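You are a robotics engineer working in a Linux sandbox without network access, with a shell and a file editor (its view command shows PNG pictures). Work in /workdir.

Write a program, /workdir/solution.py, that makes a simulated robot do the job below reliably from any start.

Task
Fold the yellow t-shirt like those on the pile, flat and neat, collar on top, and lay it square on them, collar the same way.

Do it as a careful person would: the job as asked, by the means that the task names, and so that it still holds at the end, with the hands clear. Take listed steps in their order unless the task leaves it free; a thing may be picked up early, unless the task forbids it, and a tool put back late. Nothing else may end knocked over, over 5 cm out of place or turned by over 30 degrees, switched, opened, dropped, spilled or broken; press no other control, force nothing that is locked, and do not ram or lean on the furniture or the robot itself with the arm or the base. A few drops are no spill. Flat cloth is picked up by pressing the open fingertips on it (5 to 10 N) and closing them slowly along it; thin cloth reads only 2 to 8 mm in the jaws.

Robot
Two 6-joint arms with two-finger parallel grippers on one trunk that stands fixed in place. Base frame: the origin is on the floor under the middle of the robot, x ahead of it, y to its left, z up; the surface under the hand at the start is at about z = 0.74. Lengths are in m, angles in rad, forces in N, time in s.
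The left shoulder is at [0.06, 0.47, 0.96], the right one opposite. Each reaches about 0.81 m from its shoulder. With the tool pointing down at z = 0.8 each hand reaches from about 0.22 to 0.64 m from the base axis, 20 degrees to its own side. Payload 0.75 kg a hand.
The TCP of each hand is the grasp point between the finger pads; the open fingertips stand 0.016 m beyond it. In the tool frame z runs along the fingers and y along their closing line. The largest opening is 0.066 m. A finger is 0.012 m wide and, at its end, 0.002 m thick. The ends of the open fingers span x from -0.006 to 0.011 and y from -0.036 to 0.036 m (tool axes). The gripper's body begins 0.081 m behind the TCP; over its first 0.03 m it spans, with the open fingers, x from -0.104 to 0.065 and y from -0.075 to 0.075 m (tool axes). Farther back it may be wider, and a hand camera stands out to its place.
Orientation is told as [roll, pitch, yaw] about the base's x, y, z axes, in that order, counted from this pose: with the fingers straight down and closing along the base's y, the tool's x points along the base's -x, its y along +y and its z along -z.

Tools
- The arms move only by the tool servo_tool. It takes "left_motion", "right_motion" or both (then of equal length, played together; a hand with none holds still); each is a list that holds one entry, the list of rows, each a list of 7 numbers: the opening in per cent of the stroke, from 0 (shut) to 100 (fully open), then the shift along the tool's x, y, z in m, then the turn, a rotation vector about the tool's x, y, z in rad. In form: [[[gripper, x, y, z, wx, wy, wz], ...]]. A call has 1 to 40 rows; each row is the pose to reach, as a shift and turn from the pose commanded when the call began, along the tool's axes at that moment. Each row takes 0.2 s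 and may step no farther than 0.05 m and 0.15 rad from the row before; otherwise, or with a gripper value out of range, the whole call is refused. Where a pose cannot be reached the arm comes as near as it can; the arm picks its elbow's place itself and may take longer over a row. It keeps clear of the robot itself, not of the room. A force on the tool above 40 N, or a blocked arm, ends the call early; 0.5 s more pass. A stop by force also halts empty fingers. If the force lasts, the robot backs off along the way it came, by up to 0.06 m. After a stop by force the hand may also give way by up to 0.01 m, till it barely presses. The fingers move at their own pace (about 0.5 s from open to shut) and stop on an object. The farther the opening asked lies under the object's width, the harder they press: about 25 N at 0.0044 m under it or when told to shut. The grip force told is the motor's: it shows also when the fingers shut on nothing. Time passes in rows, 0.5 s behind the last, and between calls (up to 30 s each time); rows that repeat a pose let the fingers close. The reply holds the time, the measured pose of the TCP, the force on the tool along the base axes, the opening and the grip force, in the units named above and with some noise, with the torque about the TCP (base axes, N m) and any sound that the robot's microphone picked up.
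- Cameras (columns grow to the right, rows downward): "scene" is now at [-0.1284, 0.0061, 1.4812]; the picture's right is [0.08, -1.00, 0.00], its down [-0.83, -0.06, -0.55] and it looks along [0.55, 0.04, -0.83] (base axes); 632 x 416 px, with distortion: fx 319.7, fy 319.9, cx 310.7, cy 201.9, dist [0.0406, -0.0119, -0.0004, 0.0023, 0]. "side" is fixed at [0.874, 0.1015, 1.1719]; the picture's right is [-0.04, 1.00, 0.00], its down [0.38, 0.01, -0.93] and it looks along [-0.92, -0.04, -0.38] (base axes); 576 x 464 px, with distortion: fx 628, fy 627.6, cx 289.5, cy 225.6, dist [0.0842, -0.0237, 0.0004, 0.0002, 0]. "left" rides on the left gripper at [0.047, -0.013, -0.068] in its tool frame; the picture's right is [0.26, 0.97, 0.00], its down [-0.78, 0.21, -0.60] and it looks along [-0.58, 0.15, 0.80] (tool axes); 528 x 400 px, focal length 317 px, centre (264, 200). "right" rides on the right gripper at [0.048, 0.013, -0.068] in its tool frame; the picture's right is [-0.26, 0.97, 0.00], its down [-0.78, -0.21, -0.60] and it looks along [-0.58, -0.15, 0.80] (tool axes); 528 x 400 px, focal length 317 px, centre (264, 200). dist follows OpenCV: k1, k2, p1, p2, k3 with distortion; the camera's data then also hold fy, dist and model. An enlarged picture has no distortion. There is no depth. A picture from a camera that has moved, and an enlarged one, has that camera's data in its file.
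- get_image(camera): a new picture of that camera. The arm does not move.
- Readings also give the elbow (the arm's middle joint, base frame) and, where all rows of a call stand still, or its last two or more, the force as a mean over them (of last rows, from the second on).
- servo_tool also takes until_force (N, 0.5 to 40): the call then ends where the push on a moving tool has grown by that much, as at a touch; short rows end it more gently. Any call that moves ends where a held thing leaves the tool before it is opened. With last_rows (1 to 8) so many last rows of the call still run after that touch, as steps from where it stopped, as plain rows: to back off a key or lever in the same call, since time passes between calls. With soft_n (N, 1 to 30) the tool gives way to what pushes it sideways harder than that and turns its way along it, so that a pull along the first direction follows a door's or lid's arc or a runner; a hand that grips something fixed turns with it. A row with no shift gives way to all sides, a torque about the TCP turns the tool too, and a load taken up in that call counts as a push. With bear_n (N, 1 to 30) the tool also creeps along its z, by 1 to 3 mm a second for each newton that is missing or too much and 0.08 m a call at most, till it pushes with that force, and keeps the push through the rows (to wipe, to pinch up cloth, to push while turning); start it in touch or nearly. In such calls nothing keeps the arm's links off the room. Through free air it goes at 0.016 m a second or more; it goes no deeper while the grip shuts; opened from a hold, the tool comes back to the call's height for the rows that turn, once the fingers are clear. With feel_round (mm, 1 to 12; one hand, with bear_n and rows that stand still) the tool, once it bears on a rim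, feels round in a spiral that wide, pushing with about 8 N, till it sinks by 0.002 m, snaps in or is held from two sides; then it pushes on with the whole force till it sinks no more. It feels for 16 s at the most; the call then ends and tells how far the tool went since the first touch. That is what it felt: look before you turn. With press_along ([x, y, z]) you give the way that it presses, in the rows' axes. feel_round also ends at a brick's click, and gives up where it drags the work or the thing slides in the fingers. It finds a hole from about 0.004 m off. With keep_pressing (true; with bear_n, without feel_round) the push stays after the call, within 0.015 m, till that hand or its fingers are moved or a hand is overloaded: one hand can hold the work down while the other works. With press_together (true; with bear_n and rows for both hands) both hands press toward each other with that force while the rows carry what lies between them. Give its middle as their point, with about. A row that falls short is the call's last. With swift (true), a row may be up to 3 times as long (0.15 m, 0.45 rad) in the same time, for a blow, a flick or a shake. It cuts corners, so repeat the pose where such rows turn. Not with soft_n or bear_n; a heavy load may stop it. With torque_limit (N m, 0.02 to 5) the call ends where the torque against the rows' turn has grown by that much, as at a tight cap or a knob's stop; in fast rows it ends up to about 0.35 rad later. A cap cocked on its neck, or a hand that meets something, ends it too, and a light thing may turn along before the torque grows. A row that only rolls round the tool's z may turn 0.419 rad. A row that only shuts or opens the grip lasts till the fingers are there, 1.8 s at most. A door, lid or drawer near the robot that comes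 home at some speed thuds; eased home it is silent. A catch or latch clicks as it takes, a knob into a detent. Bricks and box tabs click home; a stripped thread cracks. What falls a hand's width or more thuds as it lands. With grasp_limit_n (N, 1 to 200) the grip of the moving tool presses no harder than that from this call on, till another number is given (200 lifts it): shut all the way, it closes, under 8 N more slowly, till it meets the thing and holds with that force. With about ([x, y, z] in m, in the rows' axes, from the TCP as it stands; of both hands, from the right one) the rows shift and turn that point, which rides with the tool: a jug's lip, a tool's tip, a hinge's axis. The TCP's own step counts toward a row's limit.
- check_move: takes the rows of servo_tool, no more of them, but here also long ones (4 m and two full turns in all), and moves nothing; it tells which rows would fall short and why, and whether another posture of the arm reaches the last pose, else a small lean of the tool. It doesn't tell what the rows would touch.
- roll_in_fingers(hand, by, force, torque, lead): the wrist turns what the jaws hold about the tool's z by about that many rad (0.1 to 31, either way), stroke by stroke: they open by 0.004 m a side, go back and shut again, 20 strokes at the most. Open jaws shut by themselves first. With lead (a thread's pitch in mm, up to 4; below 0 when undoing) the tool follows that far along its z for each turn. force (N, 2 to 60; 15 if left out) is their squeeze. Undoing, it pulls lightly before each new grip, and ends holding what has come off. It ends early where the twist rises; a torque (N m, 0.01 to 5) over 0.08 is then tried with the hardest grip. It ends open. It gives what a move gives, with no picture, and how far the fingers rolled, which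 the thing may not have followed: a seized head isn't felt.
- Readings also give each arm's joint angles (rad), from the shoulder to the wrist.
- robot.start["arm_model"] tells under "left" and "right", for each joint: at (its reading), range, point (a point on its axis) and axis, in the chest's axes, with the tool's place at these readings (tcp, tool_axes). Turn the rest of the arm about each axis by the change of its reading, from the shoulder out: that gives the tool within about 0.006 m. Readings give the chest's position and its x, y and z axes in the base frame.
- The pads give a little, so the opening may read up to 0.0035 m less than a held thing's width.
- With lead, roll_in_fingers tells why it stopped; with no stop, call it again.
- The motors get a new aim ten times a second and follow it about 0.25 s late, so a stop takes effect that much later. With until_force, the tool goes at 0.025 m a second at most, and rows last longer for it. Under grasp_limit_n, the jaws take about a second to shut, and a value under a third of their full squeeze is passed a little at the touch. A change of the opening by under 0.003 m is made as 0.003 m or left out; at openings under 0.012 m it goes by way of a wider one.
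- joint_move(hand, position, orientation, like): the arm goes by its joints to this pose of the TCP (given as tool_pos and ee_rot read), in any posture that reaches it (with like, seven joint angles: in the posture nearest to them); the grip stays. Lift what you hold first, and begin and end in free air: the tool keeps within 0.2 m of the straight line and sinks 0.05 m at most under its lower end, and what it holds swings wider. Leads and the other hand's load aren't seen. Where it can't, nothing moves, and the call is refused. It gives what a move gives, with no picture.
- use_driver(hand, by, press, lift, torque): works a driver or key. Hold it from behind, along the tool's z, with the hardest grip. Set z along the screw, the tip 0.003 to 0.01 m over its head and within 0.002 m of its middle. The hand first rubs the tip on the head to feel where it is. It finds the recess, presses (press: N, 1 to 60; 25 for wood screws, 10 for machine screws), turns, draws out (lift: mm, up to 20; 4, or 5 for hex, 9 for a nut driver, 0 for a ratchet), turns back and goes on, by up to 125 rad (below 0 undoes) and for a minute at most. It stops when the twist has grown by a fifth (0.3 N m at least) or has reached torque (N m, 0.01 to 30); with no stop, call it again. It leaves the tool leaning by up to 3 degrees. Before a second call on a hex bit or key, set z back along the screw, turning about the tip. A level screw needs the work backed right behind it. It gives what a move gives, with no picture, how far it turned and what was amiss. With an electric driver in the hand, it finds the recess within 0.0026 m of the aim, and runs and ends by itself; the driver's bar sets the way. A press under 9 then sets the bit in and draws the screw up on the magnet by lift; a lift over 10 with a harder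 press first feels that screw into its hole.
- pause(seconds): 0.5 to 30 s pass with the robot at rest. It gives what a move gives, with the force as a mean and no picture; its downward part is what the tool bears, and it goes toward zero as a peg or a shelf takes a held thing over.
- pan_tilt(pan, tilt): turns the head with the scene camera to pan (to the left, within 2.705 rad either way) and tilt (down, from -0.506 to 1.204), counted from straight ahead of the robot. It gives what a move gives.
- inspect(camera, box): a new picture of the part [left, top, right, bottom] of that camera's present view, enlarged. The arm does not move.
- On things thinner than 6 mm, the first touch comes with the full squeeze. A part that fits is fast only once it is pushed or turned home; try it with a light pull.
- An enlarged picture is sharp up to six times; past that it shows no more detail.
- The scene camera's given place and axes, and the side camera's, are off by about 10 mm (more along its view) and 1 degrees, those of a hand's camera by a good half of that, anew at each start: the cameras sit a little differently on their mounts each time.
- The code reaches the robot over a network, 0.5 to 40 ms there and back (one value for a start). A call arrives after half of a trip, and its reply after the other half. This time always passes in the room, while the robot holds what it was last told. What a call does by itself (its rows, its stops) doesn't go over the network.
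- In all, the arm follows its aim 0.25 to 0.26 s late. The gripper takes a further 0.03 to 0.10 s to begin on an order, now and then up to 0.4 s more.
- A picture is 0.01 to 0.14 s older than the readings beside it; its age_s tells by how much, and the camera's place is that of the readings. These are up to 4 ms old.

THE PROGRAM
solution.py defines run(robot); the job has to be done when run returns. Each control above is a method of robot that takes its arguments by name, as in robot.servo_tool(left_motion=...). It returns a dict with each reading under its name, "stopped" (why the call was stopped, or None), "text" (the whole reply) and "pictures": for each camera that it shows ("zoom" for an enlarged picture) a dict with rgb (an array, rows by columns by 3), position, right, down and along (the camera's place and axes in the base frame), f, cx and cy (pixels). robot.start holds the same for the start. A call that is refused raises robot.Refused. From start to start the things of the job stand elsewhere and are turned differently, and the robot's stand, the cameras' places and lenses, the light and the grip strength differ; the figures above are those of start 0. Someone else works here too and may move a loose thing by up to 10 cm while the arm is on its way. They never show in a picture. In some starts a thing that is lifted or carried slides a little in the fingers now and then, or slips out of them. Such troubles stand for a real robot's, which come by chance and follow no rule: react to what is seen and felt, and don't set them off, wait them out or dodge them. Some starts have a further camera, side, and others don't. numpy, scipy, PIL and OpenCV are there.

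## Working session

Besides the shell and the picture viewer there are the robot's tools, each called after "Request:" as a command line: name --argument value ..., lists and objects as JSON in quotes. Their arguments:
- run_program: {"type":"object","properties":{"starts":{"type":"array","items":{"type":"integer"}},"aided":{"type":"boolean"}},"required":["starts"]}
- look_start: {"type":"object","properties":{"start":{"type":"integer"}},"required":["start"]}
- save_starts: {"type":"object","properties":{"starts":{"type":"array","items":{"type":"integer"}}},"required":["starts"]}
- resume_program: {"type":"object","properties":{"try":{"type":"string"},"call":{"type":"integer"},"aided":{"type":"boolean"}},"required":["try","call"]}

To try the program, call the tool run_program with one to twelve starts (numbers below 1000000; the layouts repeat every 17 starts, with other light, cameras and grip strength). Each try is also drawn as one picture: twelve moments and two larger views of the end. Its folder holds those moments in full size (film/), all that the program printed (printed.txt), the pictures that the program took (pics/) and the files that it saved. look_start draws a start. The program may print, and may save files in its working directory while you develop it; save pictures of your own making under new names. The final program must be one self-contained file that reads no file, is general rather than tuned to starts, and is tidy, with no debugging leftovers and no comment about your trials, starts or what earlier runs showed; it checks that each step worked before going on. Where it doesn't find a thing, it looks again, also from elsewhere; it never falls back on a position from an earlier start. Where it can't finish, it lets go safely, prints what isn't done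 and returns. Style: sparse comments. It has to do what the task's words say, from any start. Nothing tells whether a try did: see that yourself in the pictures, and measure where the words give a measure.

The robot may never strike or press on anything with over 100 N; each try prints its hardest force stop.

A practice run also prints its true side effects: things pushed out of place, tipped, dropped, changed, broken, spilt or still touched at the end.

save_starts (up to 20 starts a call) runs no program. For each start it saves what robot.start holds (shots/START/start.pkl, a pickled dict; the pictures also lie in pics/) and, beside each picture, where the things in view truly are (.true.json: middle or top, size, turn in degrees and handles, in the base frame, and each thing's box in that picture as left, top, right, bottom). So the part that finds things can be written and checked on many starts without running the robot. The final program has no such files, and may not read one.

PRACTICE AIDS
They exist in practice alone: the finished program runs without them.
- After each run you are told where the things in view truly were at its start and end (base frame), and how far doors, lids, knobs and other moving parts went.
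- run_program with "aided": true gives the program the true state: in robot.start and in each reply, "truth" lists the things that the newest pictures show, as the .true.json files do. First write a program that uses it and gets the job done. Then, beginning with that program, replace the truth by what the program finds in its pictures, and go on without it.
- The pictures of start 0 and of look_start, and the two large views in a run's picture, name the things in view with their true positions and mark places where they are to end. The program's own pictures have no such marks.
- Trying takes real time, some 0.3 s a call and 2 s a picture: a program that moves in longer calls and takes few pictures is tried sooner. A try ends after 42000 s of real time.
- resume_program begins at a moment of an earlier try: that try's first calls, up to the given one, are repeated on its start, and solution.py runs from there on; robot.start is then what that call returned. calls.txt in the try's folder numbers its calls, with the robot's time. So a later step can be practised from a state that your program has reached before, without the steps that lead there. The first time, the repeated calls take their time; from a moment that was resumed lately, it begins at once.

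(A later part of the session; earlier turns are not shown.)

View /workdir/dev/s.png

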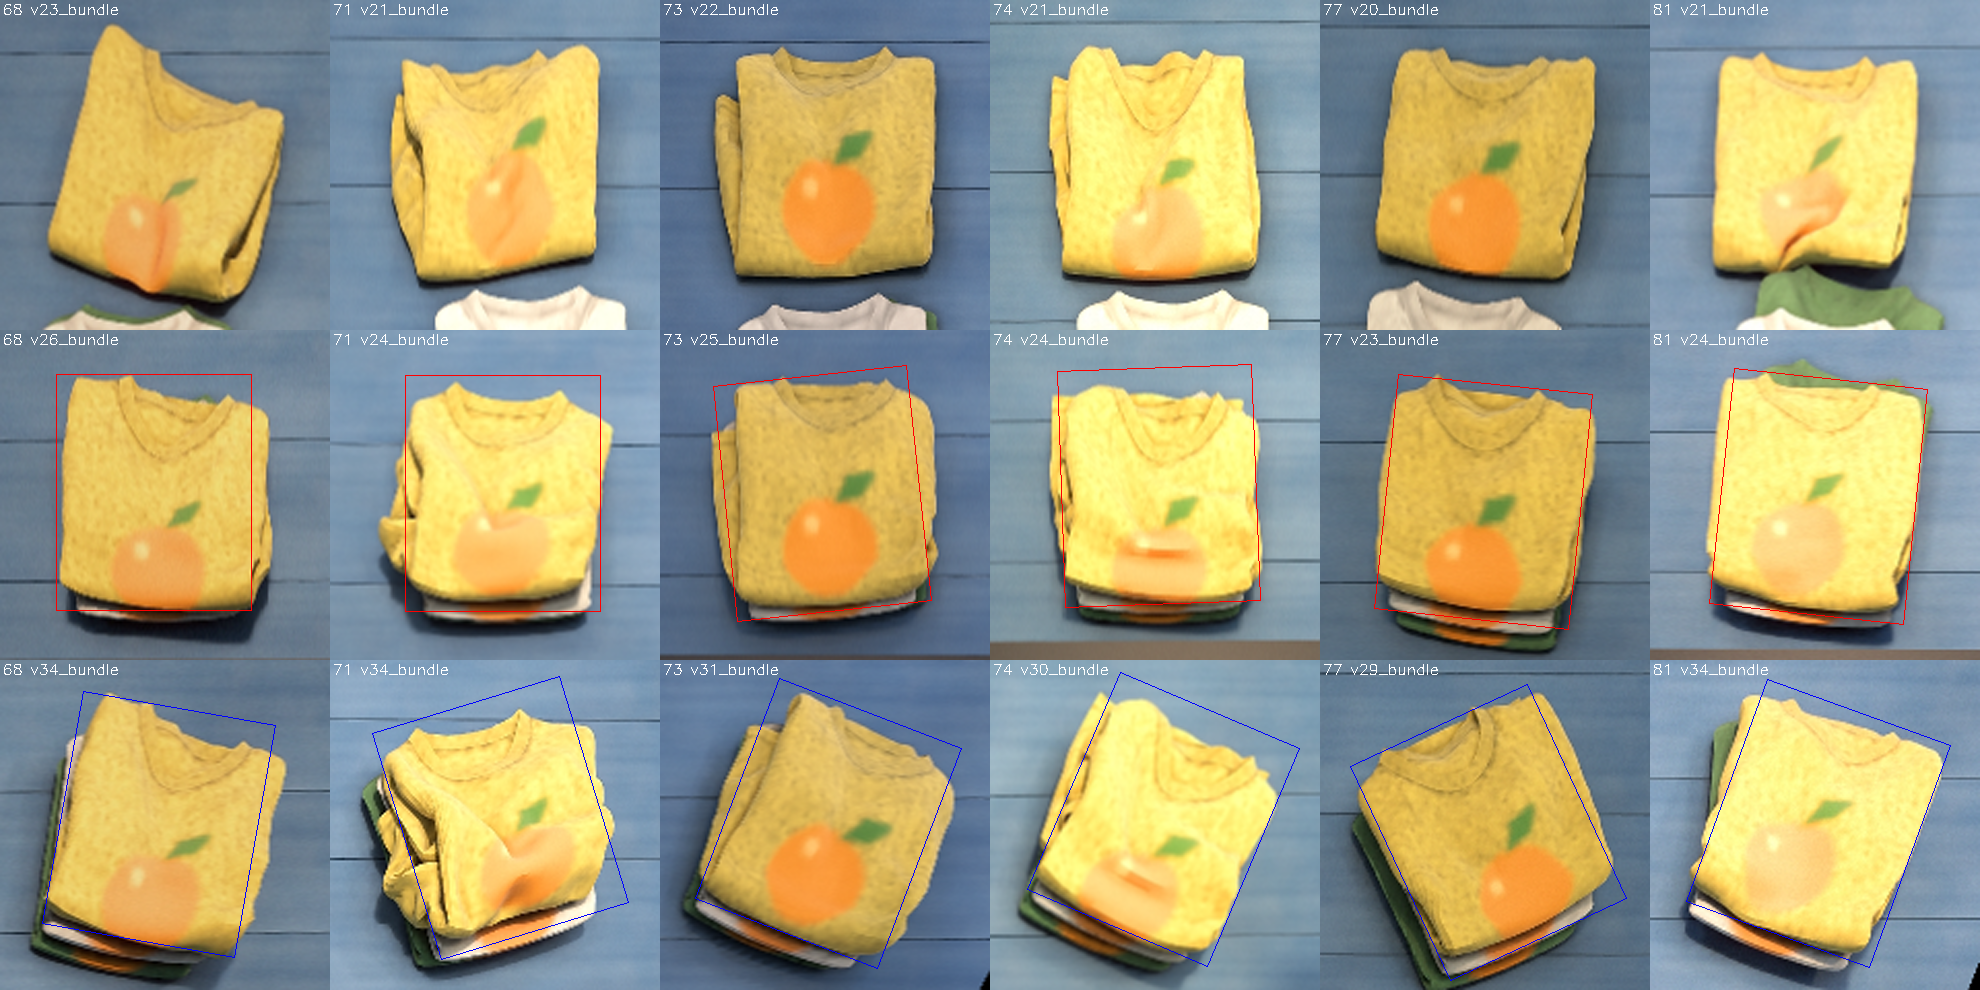

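```bash
cd /workdir/dev; cat pres.py; python3 pres.py 025 | cut -c1-190 | head -90; cat psim.py; cat dry.py
```

```text
import re,sys,glob,numpy as np
for d in sorted(glob.glob(f'/workdir/runs/{sys.argv[1]}_start*')):
    L=open(d+'/log.txt').read().split('\n'); last=None; at=None; print(d.split('/')[-1])
    for l in L:
        m=re.match(r'pile at \[\s*(\S+)\s+(\S+)\s*\] (\S+) goal \[\s*(\S+)\s+(\S+)\s*\] (\S+)',l)
        if m:
            x,y,a,gx,gy,ga=map(float,m.groups())
            if last: print('   ',last[0],'len %.2f turn %3.0f'%(abs(last[1]-at[0]),last[2]-at[1]),'resid %4.0f %4.0f %4.0f'%((x-last[1].real)*1000,(y-last[1].imag)*1000,a-last[2]),' left %4.0f %4.0f %4.0f'%((x-gx)*1000,(y-gy)*1000,a-ga),last[3])
            at=(complex(x,y),a); last=None
        m=re.match(r'\s+push (\w+) side (\S+) aside (\S+) slip (\S+) to \(?([^\s)]+)\)? (\S+)',l)
        if m: last=['%5s %4.0f slip %5s'%(m[1],float(m[2]),m[4]),complex(m[5]),float(m[6]),'']
        if l.startswith(('PUSH STOP','JAM')) and last: last[3]+=l[:4]+' '
        if l.startswith(('on pile','pile seen','FLAW','FAILED')): print('   ',l[:150])
025_start85
    right  180 slip  0.02 len 0.16 turn  14 resid  -12  -10    0  left   -9 -386    0 
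    right   90 slip   0.0 len 0.39 turn  -0 resid  -22 -198    5  left  -31 -194    5 JAM  JAM  
    right   90 slip -0.17 len 0.20 turn  -6 resid  -22 -170    6  left  -28 -168    5 JAM  JAM  
    right   90 slip -0.17 len 0.17 turn  -5 resid  -12 -136    3  left  -20 -138    3 JAM  JAM  
    right   90 slip -0.16 len 0.14 turn  -4 resid  -20 -135    3  left  -20 -137    2 JAM  JAM  
    right   90 slip -0.16 len 0.14 turn  -4 resid  -16 -119    4  left  -15 -121    2 JAM  JAM  
    FAILED a move was stopped
    right   90 slip -0.16 len 0.12 turn   0 resid  -11 -110    2  left  -11 -110    4 JAM  JAM  
    right   90 slip -0.16 len 0.11 turn  -3 resid   -7    5    1  left   -6    1    2 JAM  
     left  -90 slip   0.2 len 0.17 turn  29 resid  -66  127  -21  left -164  375   25 JAM  JAM  
     left  -90 slip  0.19 len 0.14 turn  23 resid    5  -10    3  left  -88  250   51 JAM  
    right  -90 slip  0.01 len 0.26 turn -47 resid  -79  246   47  left  -86  246   51 JAM  JAM  
    right  -90 slip  0.01 len 0.26 turn -47 resid  -78  246   48  left  -83  242   52 JAM  JAM  
    right  -90 slip  0.01 len 0.26 turn -47 resid  -83  246   47  left  -80  239   52 JAM  JAM  
    right  -90 slip  0.01 len 0.26 turn -47 resid  -84  244   49  left  -78  235   54 JAM  JAM  
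    right  -90 slip -0.07 len 0.28 turn -49 resid  -72  264   50  left  -76  234   55 JAM  JAM  
    right  -90 slip -0.07 len 0.29 turn -52 resid  -74  279   50  left  -76  233   53 JAM  JAM  
    right  -90 slip -0.06 len 0.25 turn -43 resid  -75  236   42  left  -76  232   52 JAM  JAM  
    right  -90 slip -0.06 len 0.25 turn -43 resid  -69  237   46  left  -74  231   55 JAM  JAM  
    right  -90 slip -0.07 len 0.29 turn -52 resid  -59  262   56  left  -59  213   59 JAM  JAM  
025_start86
    right   90 slip  -0.2 len 0.45 turn -26 resid  -33   -2   -4  left  -24   -6    0 
    right   90 slip -0.16 len 0.06 turn  -0 resid   -8   -2    0  left  -22   52    0 
     left  -90 slip  0.16 len 0.06 turn   2 resid   -8    2   -2  left  -20   -6    0 
     left  -90 slip  0.01 len 0.18 turn   5 resid   -3    3   -2  left  -86  268  -27 
    right  -90 slip  0.04 len 0.28 turn  25 resid   -1   -7   -5  left  -11  -11   -7 
    right   90 slip -0.12 len 0.46 turn -26 resid  -38    5    6  left  -23    3    3 
     left  -90 slip  0.09 len 0.20 turn   5 resid   -8    0    0  left  -71  262  -23 
    right  -90 slip -0.05 len 0.27 turn  23 resid   10   -5   -7  left    3   -4   -7 
025_start87
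    right   90 slip  0.05 len 0.37 turn -22 resid   56 -284   27  left   54 -279   26 JAM  JAM  
    right   90 slip -0.12 len 0.28 turn -25 resid   21 -225   29  left   31 -224   30 JAM  JAM  
    right   90 slip -0.13 len 0.22 turn -32 resid   20 -189   32  left   14 -194   30 JAM  JAM  
    right   90 slip -0.21 len 0.19 turn -33 resid  -14 -136   30  left  -15 -136   27 JAM  JAM  
    right  -90 slip -0.01 len 0.04 turn  -5 resid    6    3    4  left    9 -174   26 JAM  JAM  
    right   90 slip  -0.2 len 0.18 turn -26 resid  -12 -124   25  left  -15 -118   25 JAM  JAM  
    right  -90 slip  0.15 len 0.06 turn  -6 resid    4   -3   10  left   20 -173   29 JAM  JAM  
    right   90 slip  -0.2 len 0.18 turn -26 resid   12 -162   23  left   11 -155   26 JAM  JAM  
    right   90 slip  -0.2 len 0.15 turn -25 resid    6 -139   24  left    5 -143   25 JAM  JAM  
    right   90 slip  -0.2 len 0.15 turn -26 resid    7 -145   26  left    3 -138   25 JAM  JAM  
    right   90 slip -0.19 len 0.14 turn -24 resid    7 -128   24  left    0 -130   25 JAM  JAM  
    FAILED a move was stopped
    right   90 slip -0.19 len 0.14 turn -24 resid    5 -122   24  left   -5 -117   25 JAM  
    right  -90 slip -0.01 len 0.04 turn  -6 resid   -7   29    6  left    5 -129   25 JAM  JAM  
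    right   90 slip -0.19 len 0.14 turn -24 resid    1 -119   22  left   -4 -112   23 JAM  JAM  
    right   90 slip -0.19 len 0.12 turn -20 resid   -5  -85   18  left  -17  -76   21 JAM  JAM  
    right  -90 slip -0.01 len 0.06 turn  -7 resid    0   23    7  left    1 -110   21 JAM  JAM  
    right   90 slip -0.18 len 0.11 turn -18 resid    1  -99   19  left   -2 -103   22 JAM  JAM  
    right   90 slip -0.18 len 0.11 turn -18 resid    4  -95   14  left   -5  -92   18 JAM  JAM  
    right   90 slip -0.18 len 0.09 turn -15 resid    1  -82   17  left   -7  -83   20 JAM  JAM  
    right   90 slip -0.18 len 0.09 turn -15 resid    1  -77   14  left  -11  -69   19 JAM  JAM  
    FAILED a move was stopped
025_start88
    right  180 slip  -0.0 len 0.10 turn  -3 resid  -19   18   -7  left   11 -324    3 
    right   90 slip   0.0 len 0.33 turn   0 resid   17    1   -3  left   12    6    0 
    FAILED a move was stopped
     left  -90 slip  0.19 len 0.23 turn  19 resid  -71  164  -19  left   16  -45    1 JAM  JAM  
    right   90 slip  0.16 len 0.05 turn   0 resid    2    1    0  left   10    1    1 JAM  
     left  -90 slip   0.1 len 0.15 turn  17 resid    3  -10   -5  left  -82  166    1 
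    right  -90 slip  0.17 len 0.18 turn   5 resid   -8  -14   -5  left  -12  -12    1 
025_start90
    right   90 slip  0.12 len 0.34 turn  29 resid   59 -241  -24  left   80 -404   -9 JAM  JAM  
    right  180 slip  -0.0 len 0.09 turn  -2 resid    0    5   -5  left   -9 -383  -16 
    right   90 slip  0.17 len 0.38 turn  11 resid    4 -334   -9  left    2 -337  -14 JAM  JAM  
    right   90 slip  0.17 len 0.33 turn  10 resid    1 -334  -11  left    3 -337  -15 JAM  JAM  
    right   90 slip  0.11 len 0.33 turn  19 resid   -5 -330  -18  left    3 -337  -14 JAM  JAM  
    right   90 slip  0.11 len 0.33 turn  19 resid    9 -288  -19  left   13 -295  -14 JAM  JAM  
    right   90 slip  0.18 len 0.29 turn  17 resid   17 -287  -17  left   13 -295  -14 JAM  JAM  
    right   90 slip  0.18 len 0.29 turn  17 resid   22 -272  -18  left   18 -280  -15 JAM  JAM  
    right   90 slip  0.18 len 0.29 turn  16 resid   11 -288  -15  left   18 -280  -14 JAM  JAM  
    right   90 slip  0.18 len 0.29 turn  17 resid   18 -286  -16  left   19 -279  -13 JAM  JAM  
    right   90 slip  0.18 len 0.27 turn  16 resid   20 -272  -16  left   19 -279  -13 JAM  JAM  
    right   90 slip  0.18 len 0.27 turn  16 resid   24 -257  -16  left  -28  239    1 JAM  JAM  
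    right  -90 slip  0.19 len 0.12 turn  20 resid  -18   22   -4  left  -33  141   17 JAM  JAM  
    right  -90 slip  0.14 len 0.18 turn -16 resid  -15  131    6  left  -34   91    7 JAM  JAM  
    right  -90 slip  0.16 len 0.17 turn   0 resid  -21   56   -2  left  -48  -20    5 JAM  JAM  
    right   90 slip -0.17 len 0.17 turn  -5 resid  -54 -137   -1  left  -44   -1   -1 JAM  JAM  
    right   90 slip -0.16 len 0.12 turn  -3 resid  -44  -93    0  left  -35   16   -4 JAM  JAM  
    right   90 slip -0.16 len 0.11 turn   0 resid  -33  -61   -3  left  -19   49   -7 JAM  JAM  
    right   90 slip -0.15 len 0.06 turn   3 resid   -8    2   -1  left    3  105   -5 JAM  
    right  -90 slip  0.17 len 0.11 turn   6 resid   -2   30   -1  left  -12   30    0 JAM  JAM  
    right  -90 slip  0.16 len 0.03 turn   0 resid   -5   -3    1  left  -20   -3    1 JAM  JAM  
    right   90 slip  0.18 len 0.50 turn  15 resid   48 -446  -13  left   38 -454  -10 JAM  JAM  
    right   90 slip  0.18 len 0.45 turn  13 resid   46 -407  -13  left   42 -408  -10 JAM  JAM  
    right   90 slip  0.18 len 0.41 turn  12 resid   41 -385  -12  left   46 -385  -10 JAM  JAM  
    right   90 slip  0.11 len 0.25 turn  22 resid   25 -237  -22  left   48 -369  -10 JAM  JAM  
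    right   90 slip  0.11 len 0.18 turn  20 resid   12 -169  -21  left   46 -359  -11 JAM  JAM  
    right  180 slip -0.08 len 0.05 turn   1 resid   -6    2   -2  left   -4 -345  -12 
    right   90 slip  0.09 len 0.35 turn  10 resid   -3 -327  -11  left    5 -326  -13 JAM  JAM  
from util import *
import time
log=lambda *a: None
exec(open('see.py').read()); exec(open('shape.py').read()); exec(open('push.py').read())
H=[(0.507,-0.398,-13),(0.41,-0.449,30),(0.43,-0.359,22),(0.476,-0.321,15),(0.412,-0.398,15),(0.395,-0.503,-15),(0.399,-0.386,-24),(0.394,-0.471,-23),(0.512,-0.364,17),(0.387,-0.295,25),(0.506,-0.365,8),(0.467,-0.392,-29),(0.461,-0.359,2),(0.503,-0.381,-23),(0.407,-0.255,33),(0.45,-0.369,-9),(0.46,-0.297,-11)]
def slide(P,f,goal,bias,tol,sq,rng):
    seq=[]
    for n in range(10):
        if np.linalg.norm(f.origin-goal.origin)<tol and abs(wrap(f.angle-goal.angle))<sq: return f,seq
        try: h,tips,turns,leans=P.first(f,goal)
        except Setback: return f,seq+['!!']
        z0=as_complex(f.origin); z1,fa=P.last; d=z1-z0; L=abs(d); mean=np.exp(1j*turns[1:].mean())
        loc=d/mean; k=min(1,L/0.08)
        d=(loc.real+rng.normal(0,0.005)+1j*(0.6*loc.imag+L*(0.4*bias[h]+rng.normal(0,0.04))))*mean
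        ang=f.angle+k*(wrap(np.angle(fa)-f.angle)+bias[h])+rng.normal(0,0.025)
        if L>0.07: bias[h]-=0.7*wrap(ang-np.angle(fa))
        f=Frame(as_xy(z0+d),ang); seq.append('%s%d:%.0f'%(h[0],round(wrap(turns[1]-(ang-(turns[-1]-turns[1])))/(np.pi/2))%4,L*100))
    return f,seq+['XX']
def one(i):
    rng=np.random.default_rng(i); x,y,a=H[i%17]; home=Frame((x,y),np.radians(a)); bias={h:rng.normal(0,0.08) for h in HANDS}
    b=Frame((0.6+rng.normal(0,0.008),rng.normal(0.005,0.012)),rng.normal(-0.04,0.07)); size=A(0.225,0.195)
    place=b(A(-(size[0]+FOLDED[0])/2-0.036,0)); dock=Frame(np.maximum(place,(0.322+0.09*abs(np.sin(b.angle)),-1)),b.angle)
    rim=b(traced(BOX*size,0.035)[0])
    f,s1=slide(Pushes(ANY_LEAN,rim[rim[:,0]<b.origin[0]]),home,dock,bias,0.024,0.2,rng)
    g,s2=slide(Pushes(FORWARD_LEAN),f,home,bias,0.026,0.24,rng)
    return i%17,s1,s2
if __name__=='__main__':
    from multiprocessing import Pool
    t=time.time(); R=Pool(4).map(one,range(int(sys.argv[1])))
    for r in sorted(R,key=lambda r:r[0]):
        if len(sys.argv)>2 or len(r[1])>4 or len(r[2])>4: print(r[0],' '.join(r[1]),'|',' '.join(r[2]))
    print(np.bincount([len(r[1]) for r in R]),np.bincount([len(r[2]) for r in R]),time.time()-t)
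"""Dry run of the whole job on drawn views: dry.py START[:mode]..."""
import sys,os,time; sys.path.insert(0,'/workdir/dev')
from fake import *
import cv2
os.makedirs('/tmp/fake',exist_ok=True); os.chdir('/tmp/fake')
sp=importlib.util.spec_from_file_location('sol','/workdir/solution.py'); m=importlib.util.module_from_spec(sp); sp.loader.exec_module(m)
A=m.A
DEV=hasattr(m,'keep')
if DEV:
    m.shot=m.keep=m.st=m.close=m.tr=lambda *a:None
    m.log=lambda *a: print('      ',*a) if a[0] in ('   push','hem end','FLAW','FAILED','on pile','tuck') else None
def draw(poly,ink=None):
    im=np.zeros((m.ROWS,m.COLS,3),np.uint8); im[:]=(80,110,150); cv2.fillPoly(im,[np.round(m.to_px(poly)).astype(np.int32)],(220,180,60))
    if ink is not None: cv2.fillPoly(im,[np.round(m.to_px(ink)).astype(np.int32)],(100,150,60))
    return m.View(im.astype(np.float32),np.ones(im.shape[:2],bool))
def box(a,b,w=0.088): return A([a,w],[b,w],[b,-w],[a,-w])
class World:
    pass
def trial(k,mode):
    f=Fake(k); f.mod=m; m.VARIANT=0
    j=m.Job(f); j.calibrate=lambda:None; j.eyes.left_edge=0.6; W=World()
    T=([t for t in json.load(open(f'/workdir/shots/{k}/pics/000_scene.true.json'))['things'] if 'white' in t['name']]+[{'centre':[0.41,-0.449],'yaw':-60}])[0]
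    W.pile=home=m.Frame(T['centre'][:2],np.radians(T['yaw']+90)); W.views=[]; W.on=False; W.tries=0
    def pile(glance=False):
        p=m.Pile.__new__(m.Pile); p.found=not W.on; p.frame=W.pile; return p
    j.eyes.pile=pile
    size=A(0.215,0.195)
    def bundle(fr): return draw(fr(m.BOX*size),fr(m.BOX*(0.03,0.02)))
    def shirt(z):
        if W.on: return bundle(m.Frame(W.pile(A(0.05 if mode=='redo' and W.tries==1 else 0,0)),W.pile.angle))
        return W.views.pop(0) if len(W.views)>1 else W.views[0]
    j.eyes.shirt=shirt
    def hook(name,before=None,after=None):
        fn=getattr(j,name)
        def g(*a,**kw):
            print('--',name,round(f.r['t'],1))
            if before: before(*a)
            r=fn(*a,**kw)
            if after: after(*a)
            return r
        setattr(j,name,g)
    def pre_spread():
        W.tries+=1; j.pile=W.pile; near,far=j.lane(); W.fr=m.Frame(far-0.405*m.unit(far-near),m.heading(near-far))
        heap=draw(A([0.3,0.0],[0.5,0.0],[0.5,0.2],[0.3,0.2])); long=draw(A([0.33,-0.02],[0.39,-0.04],[0.5,0.42],[0.42,0.44]))
        W.views=([heap,long] if mode else [])+[draw(m.Frame((0.11,0.05),np.pi)(m.SHAPE)),draw(W.fr(m.SHAPE))]; j.front_faces_me=lambda:False
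    def pre_sides(fr):
        one=draw(fr(np.c_[m.SHAPE[:,0],m.SHAPE[:,1].clip(-0.088,0.2)])); strip=draw(fr(box(0,-0.415)))
        ear=draw(fr(A([0,0.088],[-0.33,0.088],[-0.415,0.15],[-0.415,-0.088],[0,-0.088])))
        W.views=[draw(fr(m.SHAPE)),one,one,strip]+([ear] if mode else [])+[strip]
    def pre_half(v,fr):
        W.views=[draw(fr(box(-0.05,-0.4))),bundle(m.Frame(fr(A(-0.335,0)),fr.angle+np.pi))]
    def post_push(h,tips,turns,leans):
        P=W.P; i=np.argmin(abs(P.tracks(m.as_complex(W.pile.origin),np.exp(1j*W.pile.angle))[2]-m.as_complex(tips)).sum(1))
        pl,fa=P.tracks(m.as_complex(W.pile.origin),np.exp(1j*W.pile.angle))[:2]
        W.pile=m.Frame(m.as_xy(pl[i,-1])+0.004*np.random.randn(2),np.angle(fa[i,-1])+0.03*np.random.randn())
    def pre_slide(find,goal,pushes,sq): W.P=pushes
    def on(*a): W.on=True
    def pre_clear():
        pin=j.pinch
        def p2(*a,**k): pin(*a,**k); W.on=False; j.pinch=pin; W.views=[draw(A([0.45,0.25],[0.6,0.25],[0.6,0.45],[0.45,0.45]))]
        j.pinch=p2
    hook('spread',pre_spread); hook('fold_sides',pre_sides); hook('fold_half',pre_half); hook('push',None,post_push); hook('slide_pile',pre_slide)
    hook('draw_onto_pile',None,on); hook('clear_up',pre_clear); hook('return_pile')
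    if DEV: m.V=lambda n:{'tries':3,'high':1.5,'arc':0.35}[n]; m.layout=lambda r:0
    J=m.Job; m.Job=lambda r:j
    try: m.run(f)
    finally: m.Job=J
    print('   end t',round(f.r['t']),'off',(W.pile.origin-home.origin).round(3),round(np.degrees(W.pile.angle-home.angle)))
np.random.seed(0)
for arg in sys.argv[1:]:
    k,_,mode=arg.partition(':'); print('=====',arg); trial(int(k),mode)
```

```bash
cd /workdir/runs; grep -h "   level" 025_start*/log.txt | awk '{printf "%d\n", ($2-0.74)*1000}' | sort -n | uniq -c | tr '\n' ';'; echo; grep -B12 -A3 "FAILED" 025_start88/log.txt | cut -c1-220 | head -40; sed -n 1,60p /workdir/dev/x25.py 2>/dev/null; ls /workdir/dev
```

```text
      1 -5;      3 -4;     19 -3;     40 -2;     30 -1;     51 0;     25 1;     11 2;     26 3;     25 4;      9 5;      5 6;      5 7;      3 8;      1 11;
right_width: 0.0394
right_finger_force: 0.1
right_joint angles: [-0.161, -0.424, 0.0, 1.946, 0.021, 1.632, -0.162]
right_elbow: [-0.008, -0.4591, 1.2579]
left joints allow a turn about the tool's z of: [1.745, -4.189]
chest position: [-0.0002, 0.0001, 0.9602]
chest axes: [[1.0, 0.0, 0.0], [0.0, 1.0, 0.0], [0.0, 0.0, 1.0]]
head pan, tilt: [-0.002, 0.867]
stops so far: 2, the hardest at 40 N ['stopped', 'text', 't', 'left_tool_pos', 'left_ee_rot', 'left_force', 'left_torque', 'left_width', 'left_finger_force', 'left_joint angles', 'left_elbow', 'right_tool_pos', 'right_ee
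STOP t=105.8 real=691  
     l [0.3276, 0.0898, 0.7657] err [0 0 0] rerr 0.00 F [3.4, -3.6, -3.0] w 0.0661 0.0
     r [0.2857, -0.5024, 1.0725] err [-4 -2 -8] rerr 0.02 F [-1.0, -0.4, -0.3] w 0.0394 0.1
FAILED a move was stopped
LEAN 0.16 LEVEL 0.0
   pile size [0.22  0.182] 1636
   pile size [0.22  0.184] 1578
act.py
act_007.py
act_011.py
act_012.py
act_013.py
act_014.py
act_019.py
act_020.py
act_021.py
act_024.py
act_old.py
big.py
cal1.py
cal2.py
cal3.py
cal4.py
cal_all.pkl
cal_test.py
core.py
core_019.py
core_020.py
core_021.py
core_024.py
corners.py
cs.py
d3.py
dry.py
e1.py
exp25.py
fake.py
fin.sh
fs.py
hg.py
hp.py
ik.py
job.py
job_007.py
job_011.py
job_012.py
job_013.py
job_014.py
job_018.py
job_020.py
job_021.py
job_024.py
jp.py
land.py
lf.py
lf2.py
m0.png
m1.png
mk.sh
mont.py
mt.py
op.py
pg.py
piles.py
pl.py
planb.py
pr.py
pres.py
ps.py
psim.py
pt.py
push.py
push_019.py
push_020.py
push_021.py
push_024.py
r1.py
r2.py
refit.py
s.png
s1.png
s2.png
see.py
see_019.py
see_020.py
see_021.py
see_024.py
seq.py
shape.py
shape_019.py
shape_020.py
shape_021.py
shape_024.py
sheet.py
sol_007.py
sol_011.py
sol_012.py
sol_014.py
tm.py
tt.py
util.py
x.py
x_old.py
zp.py
zz.py
```

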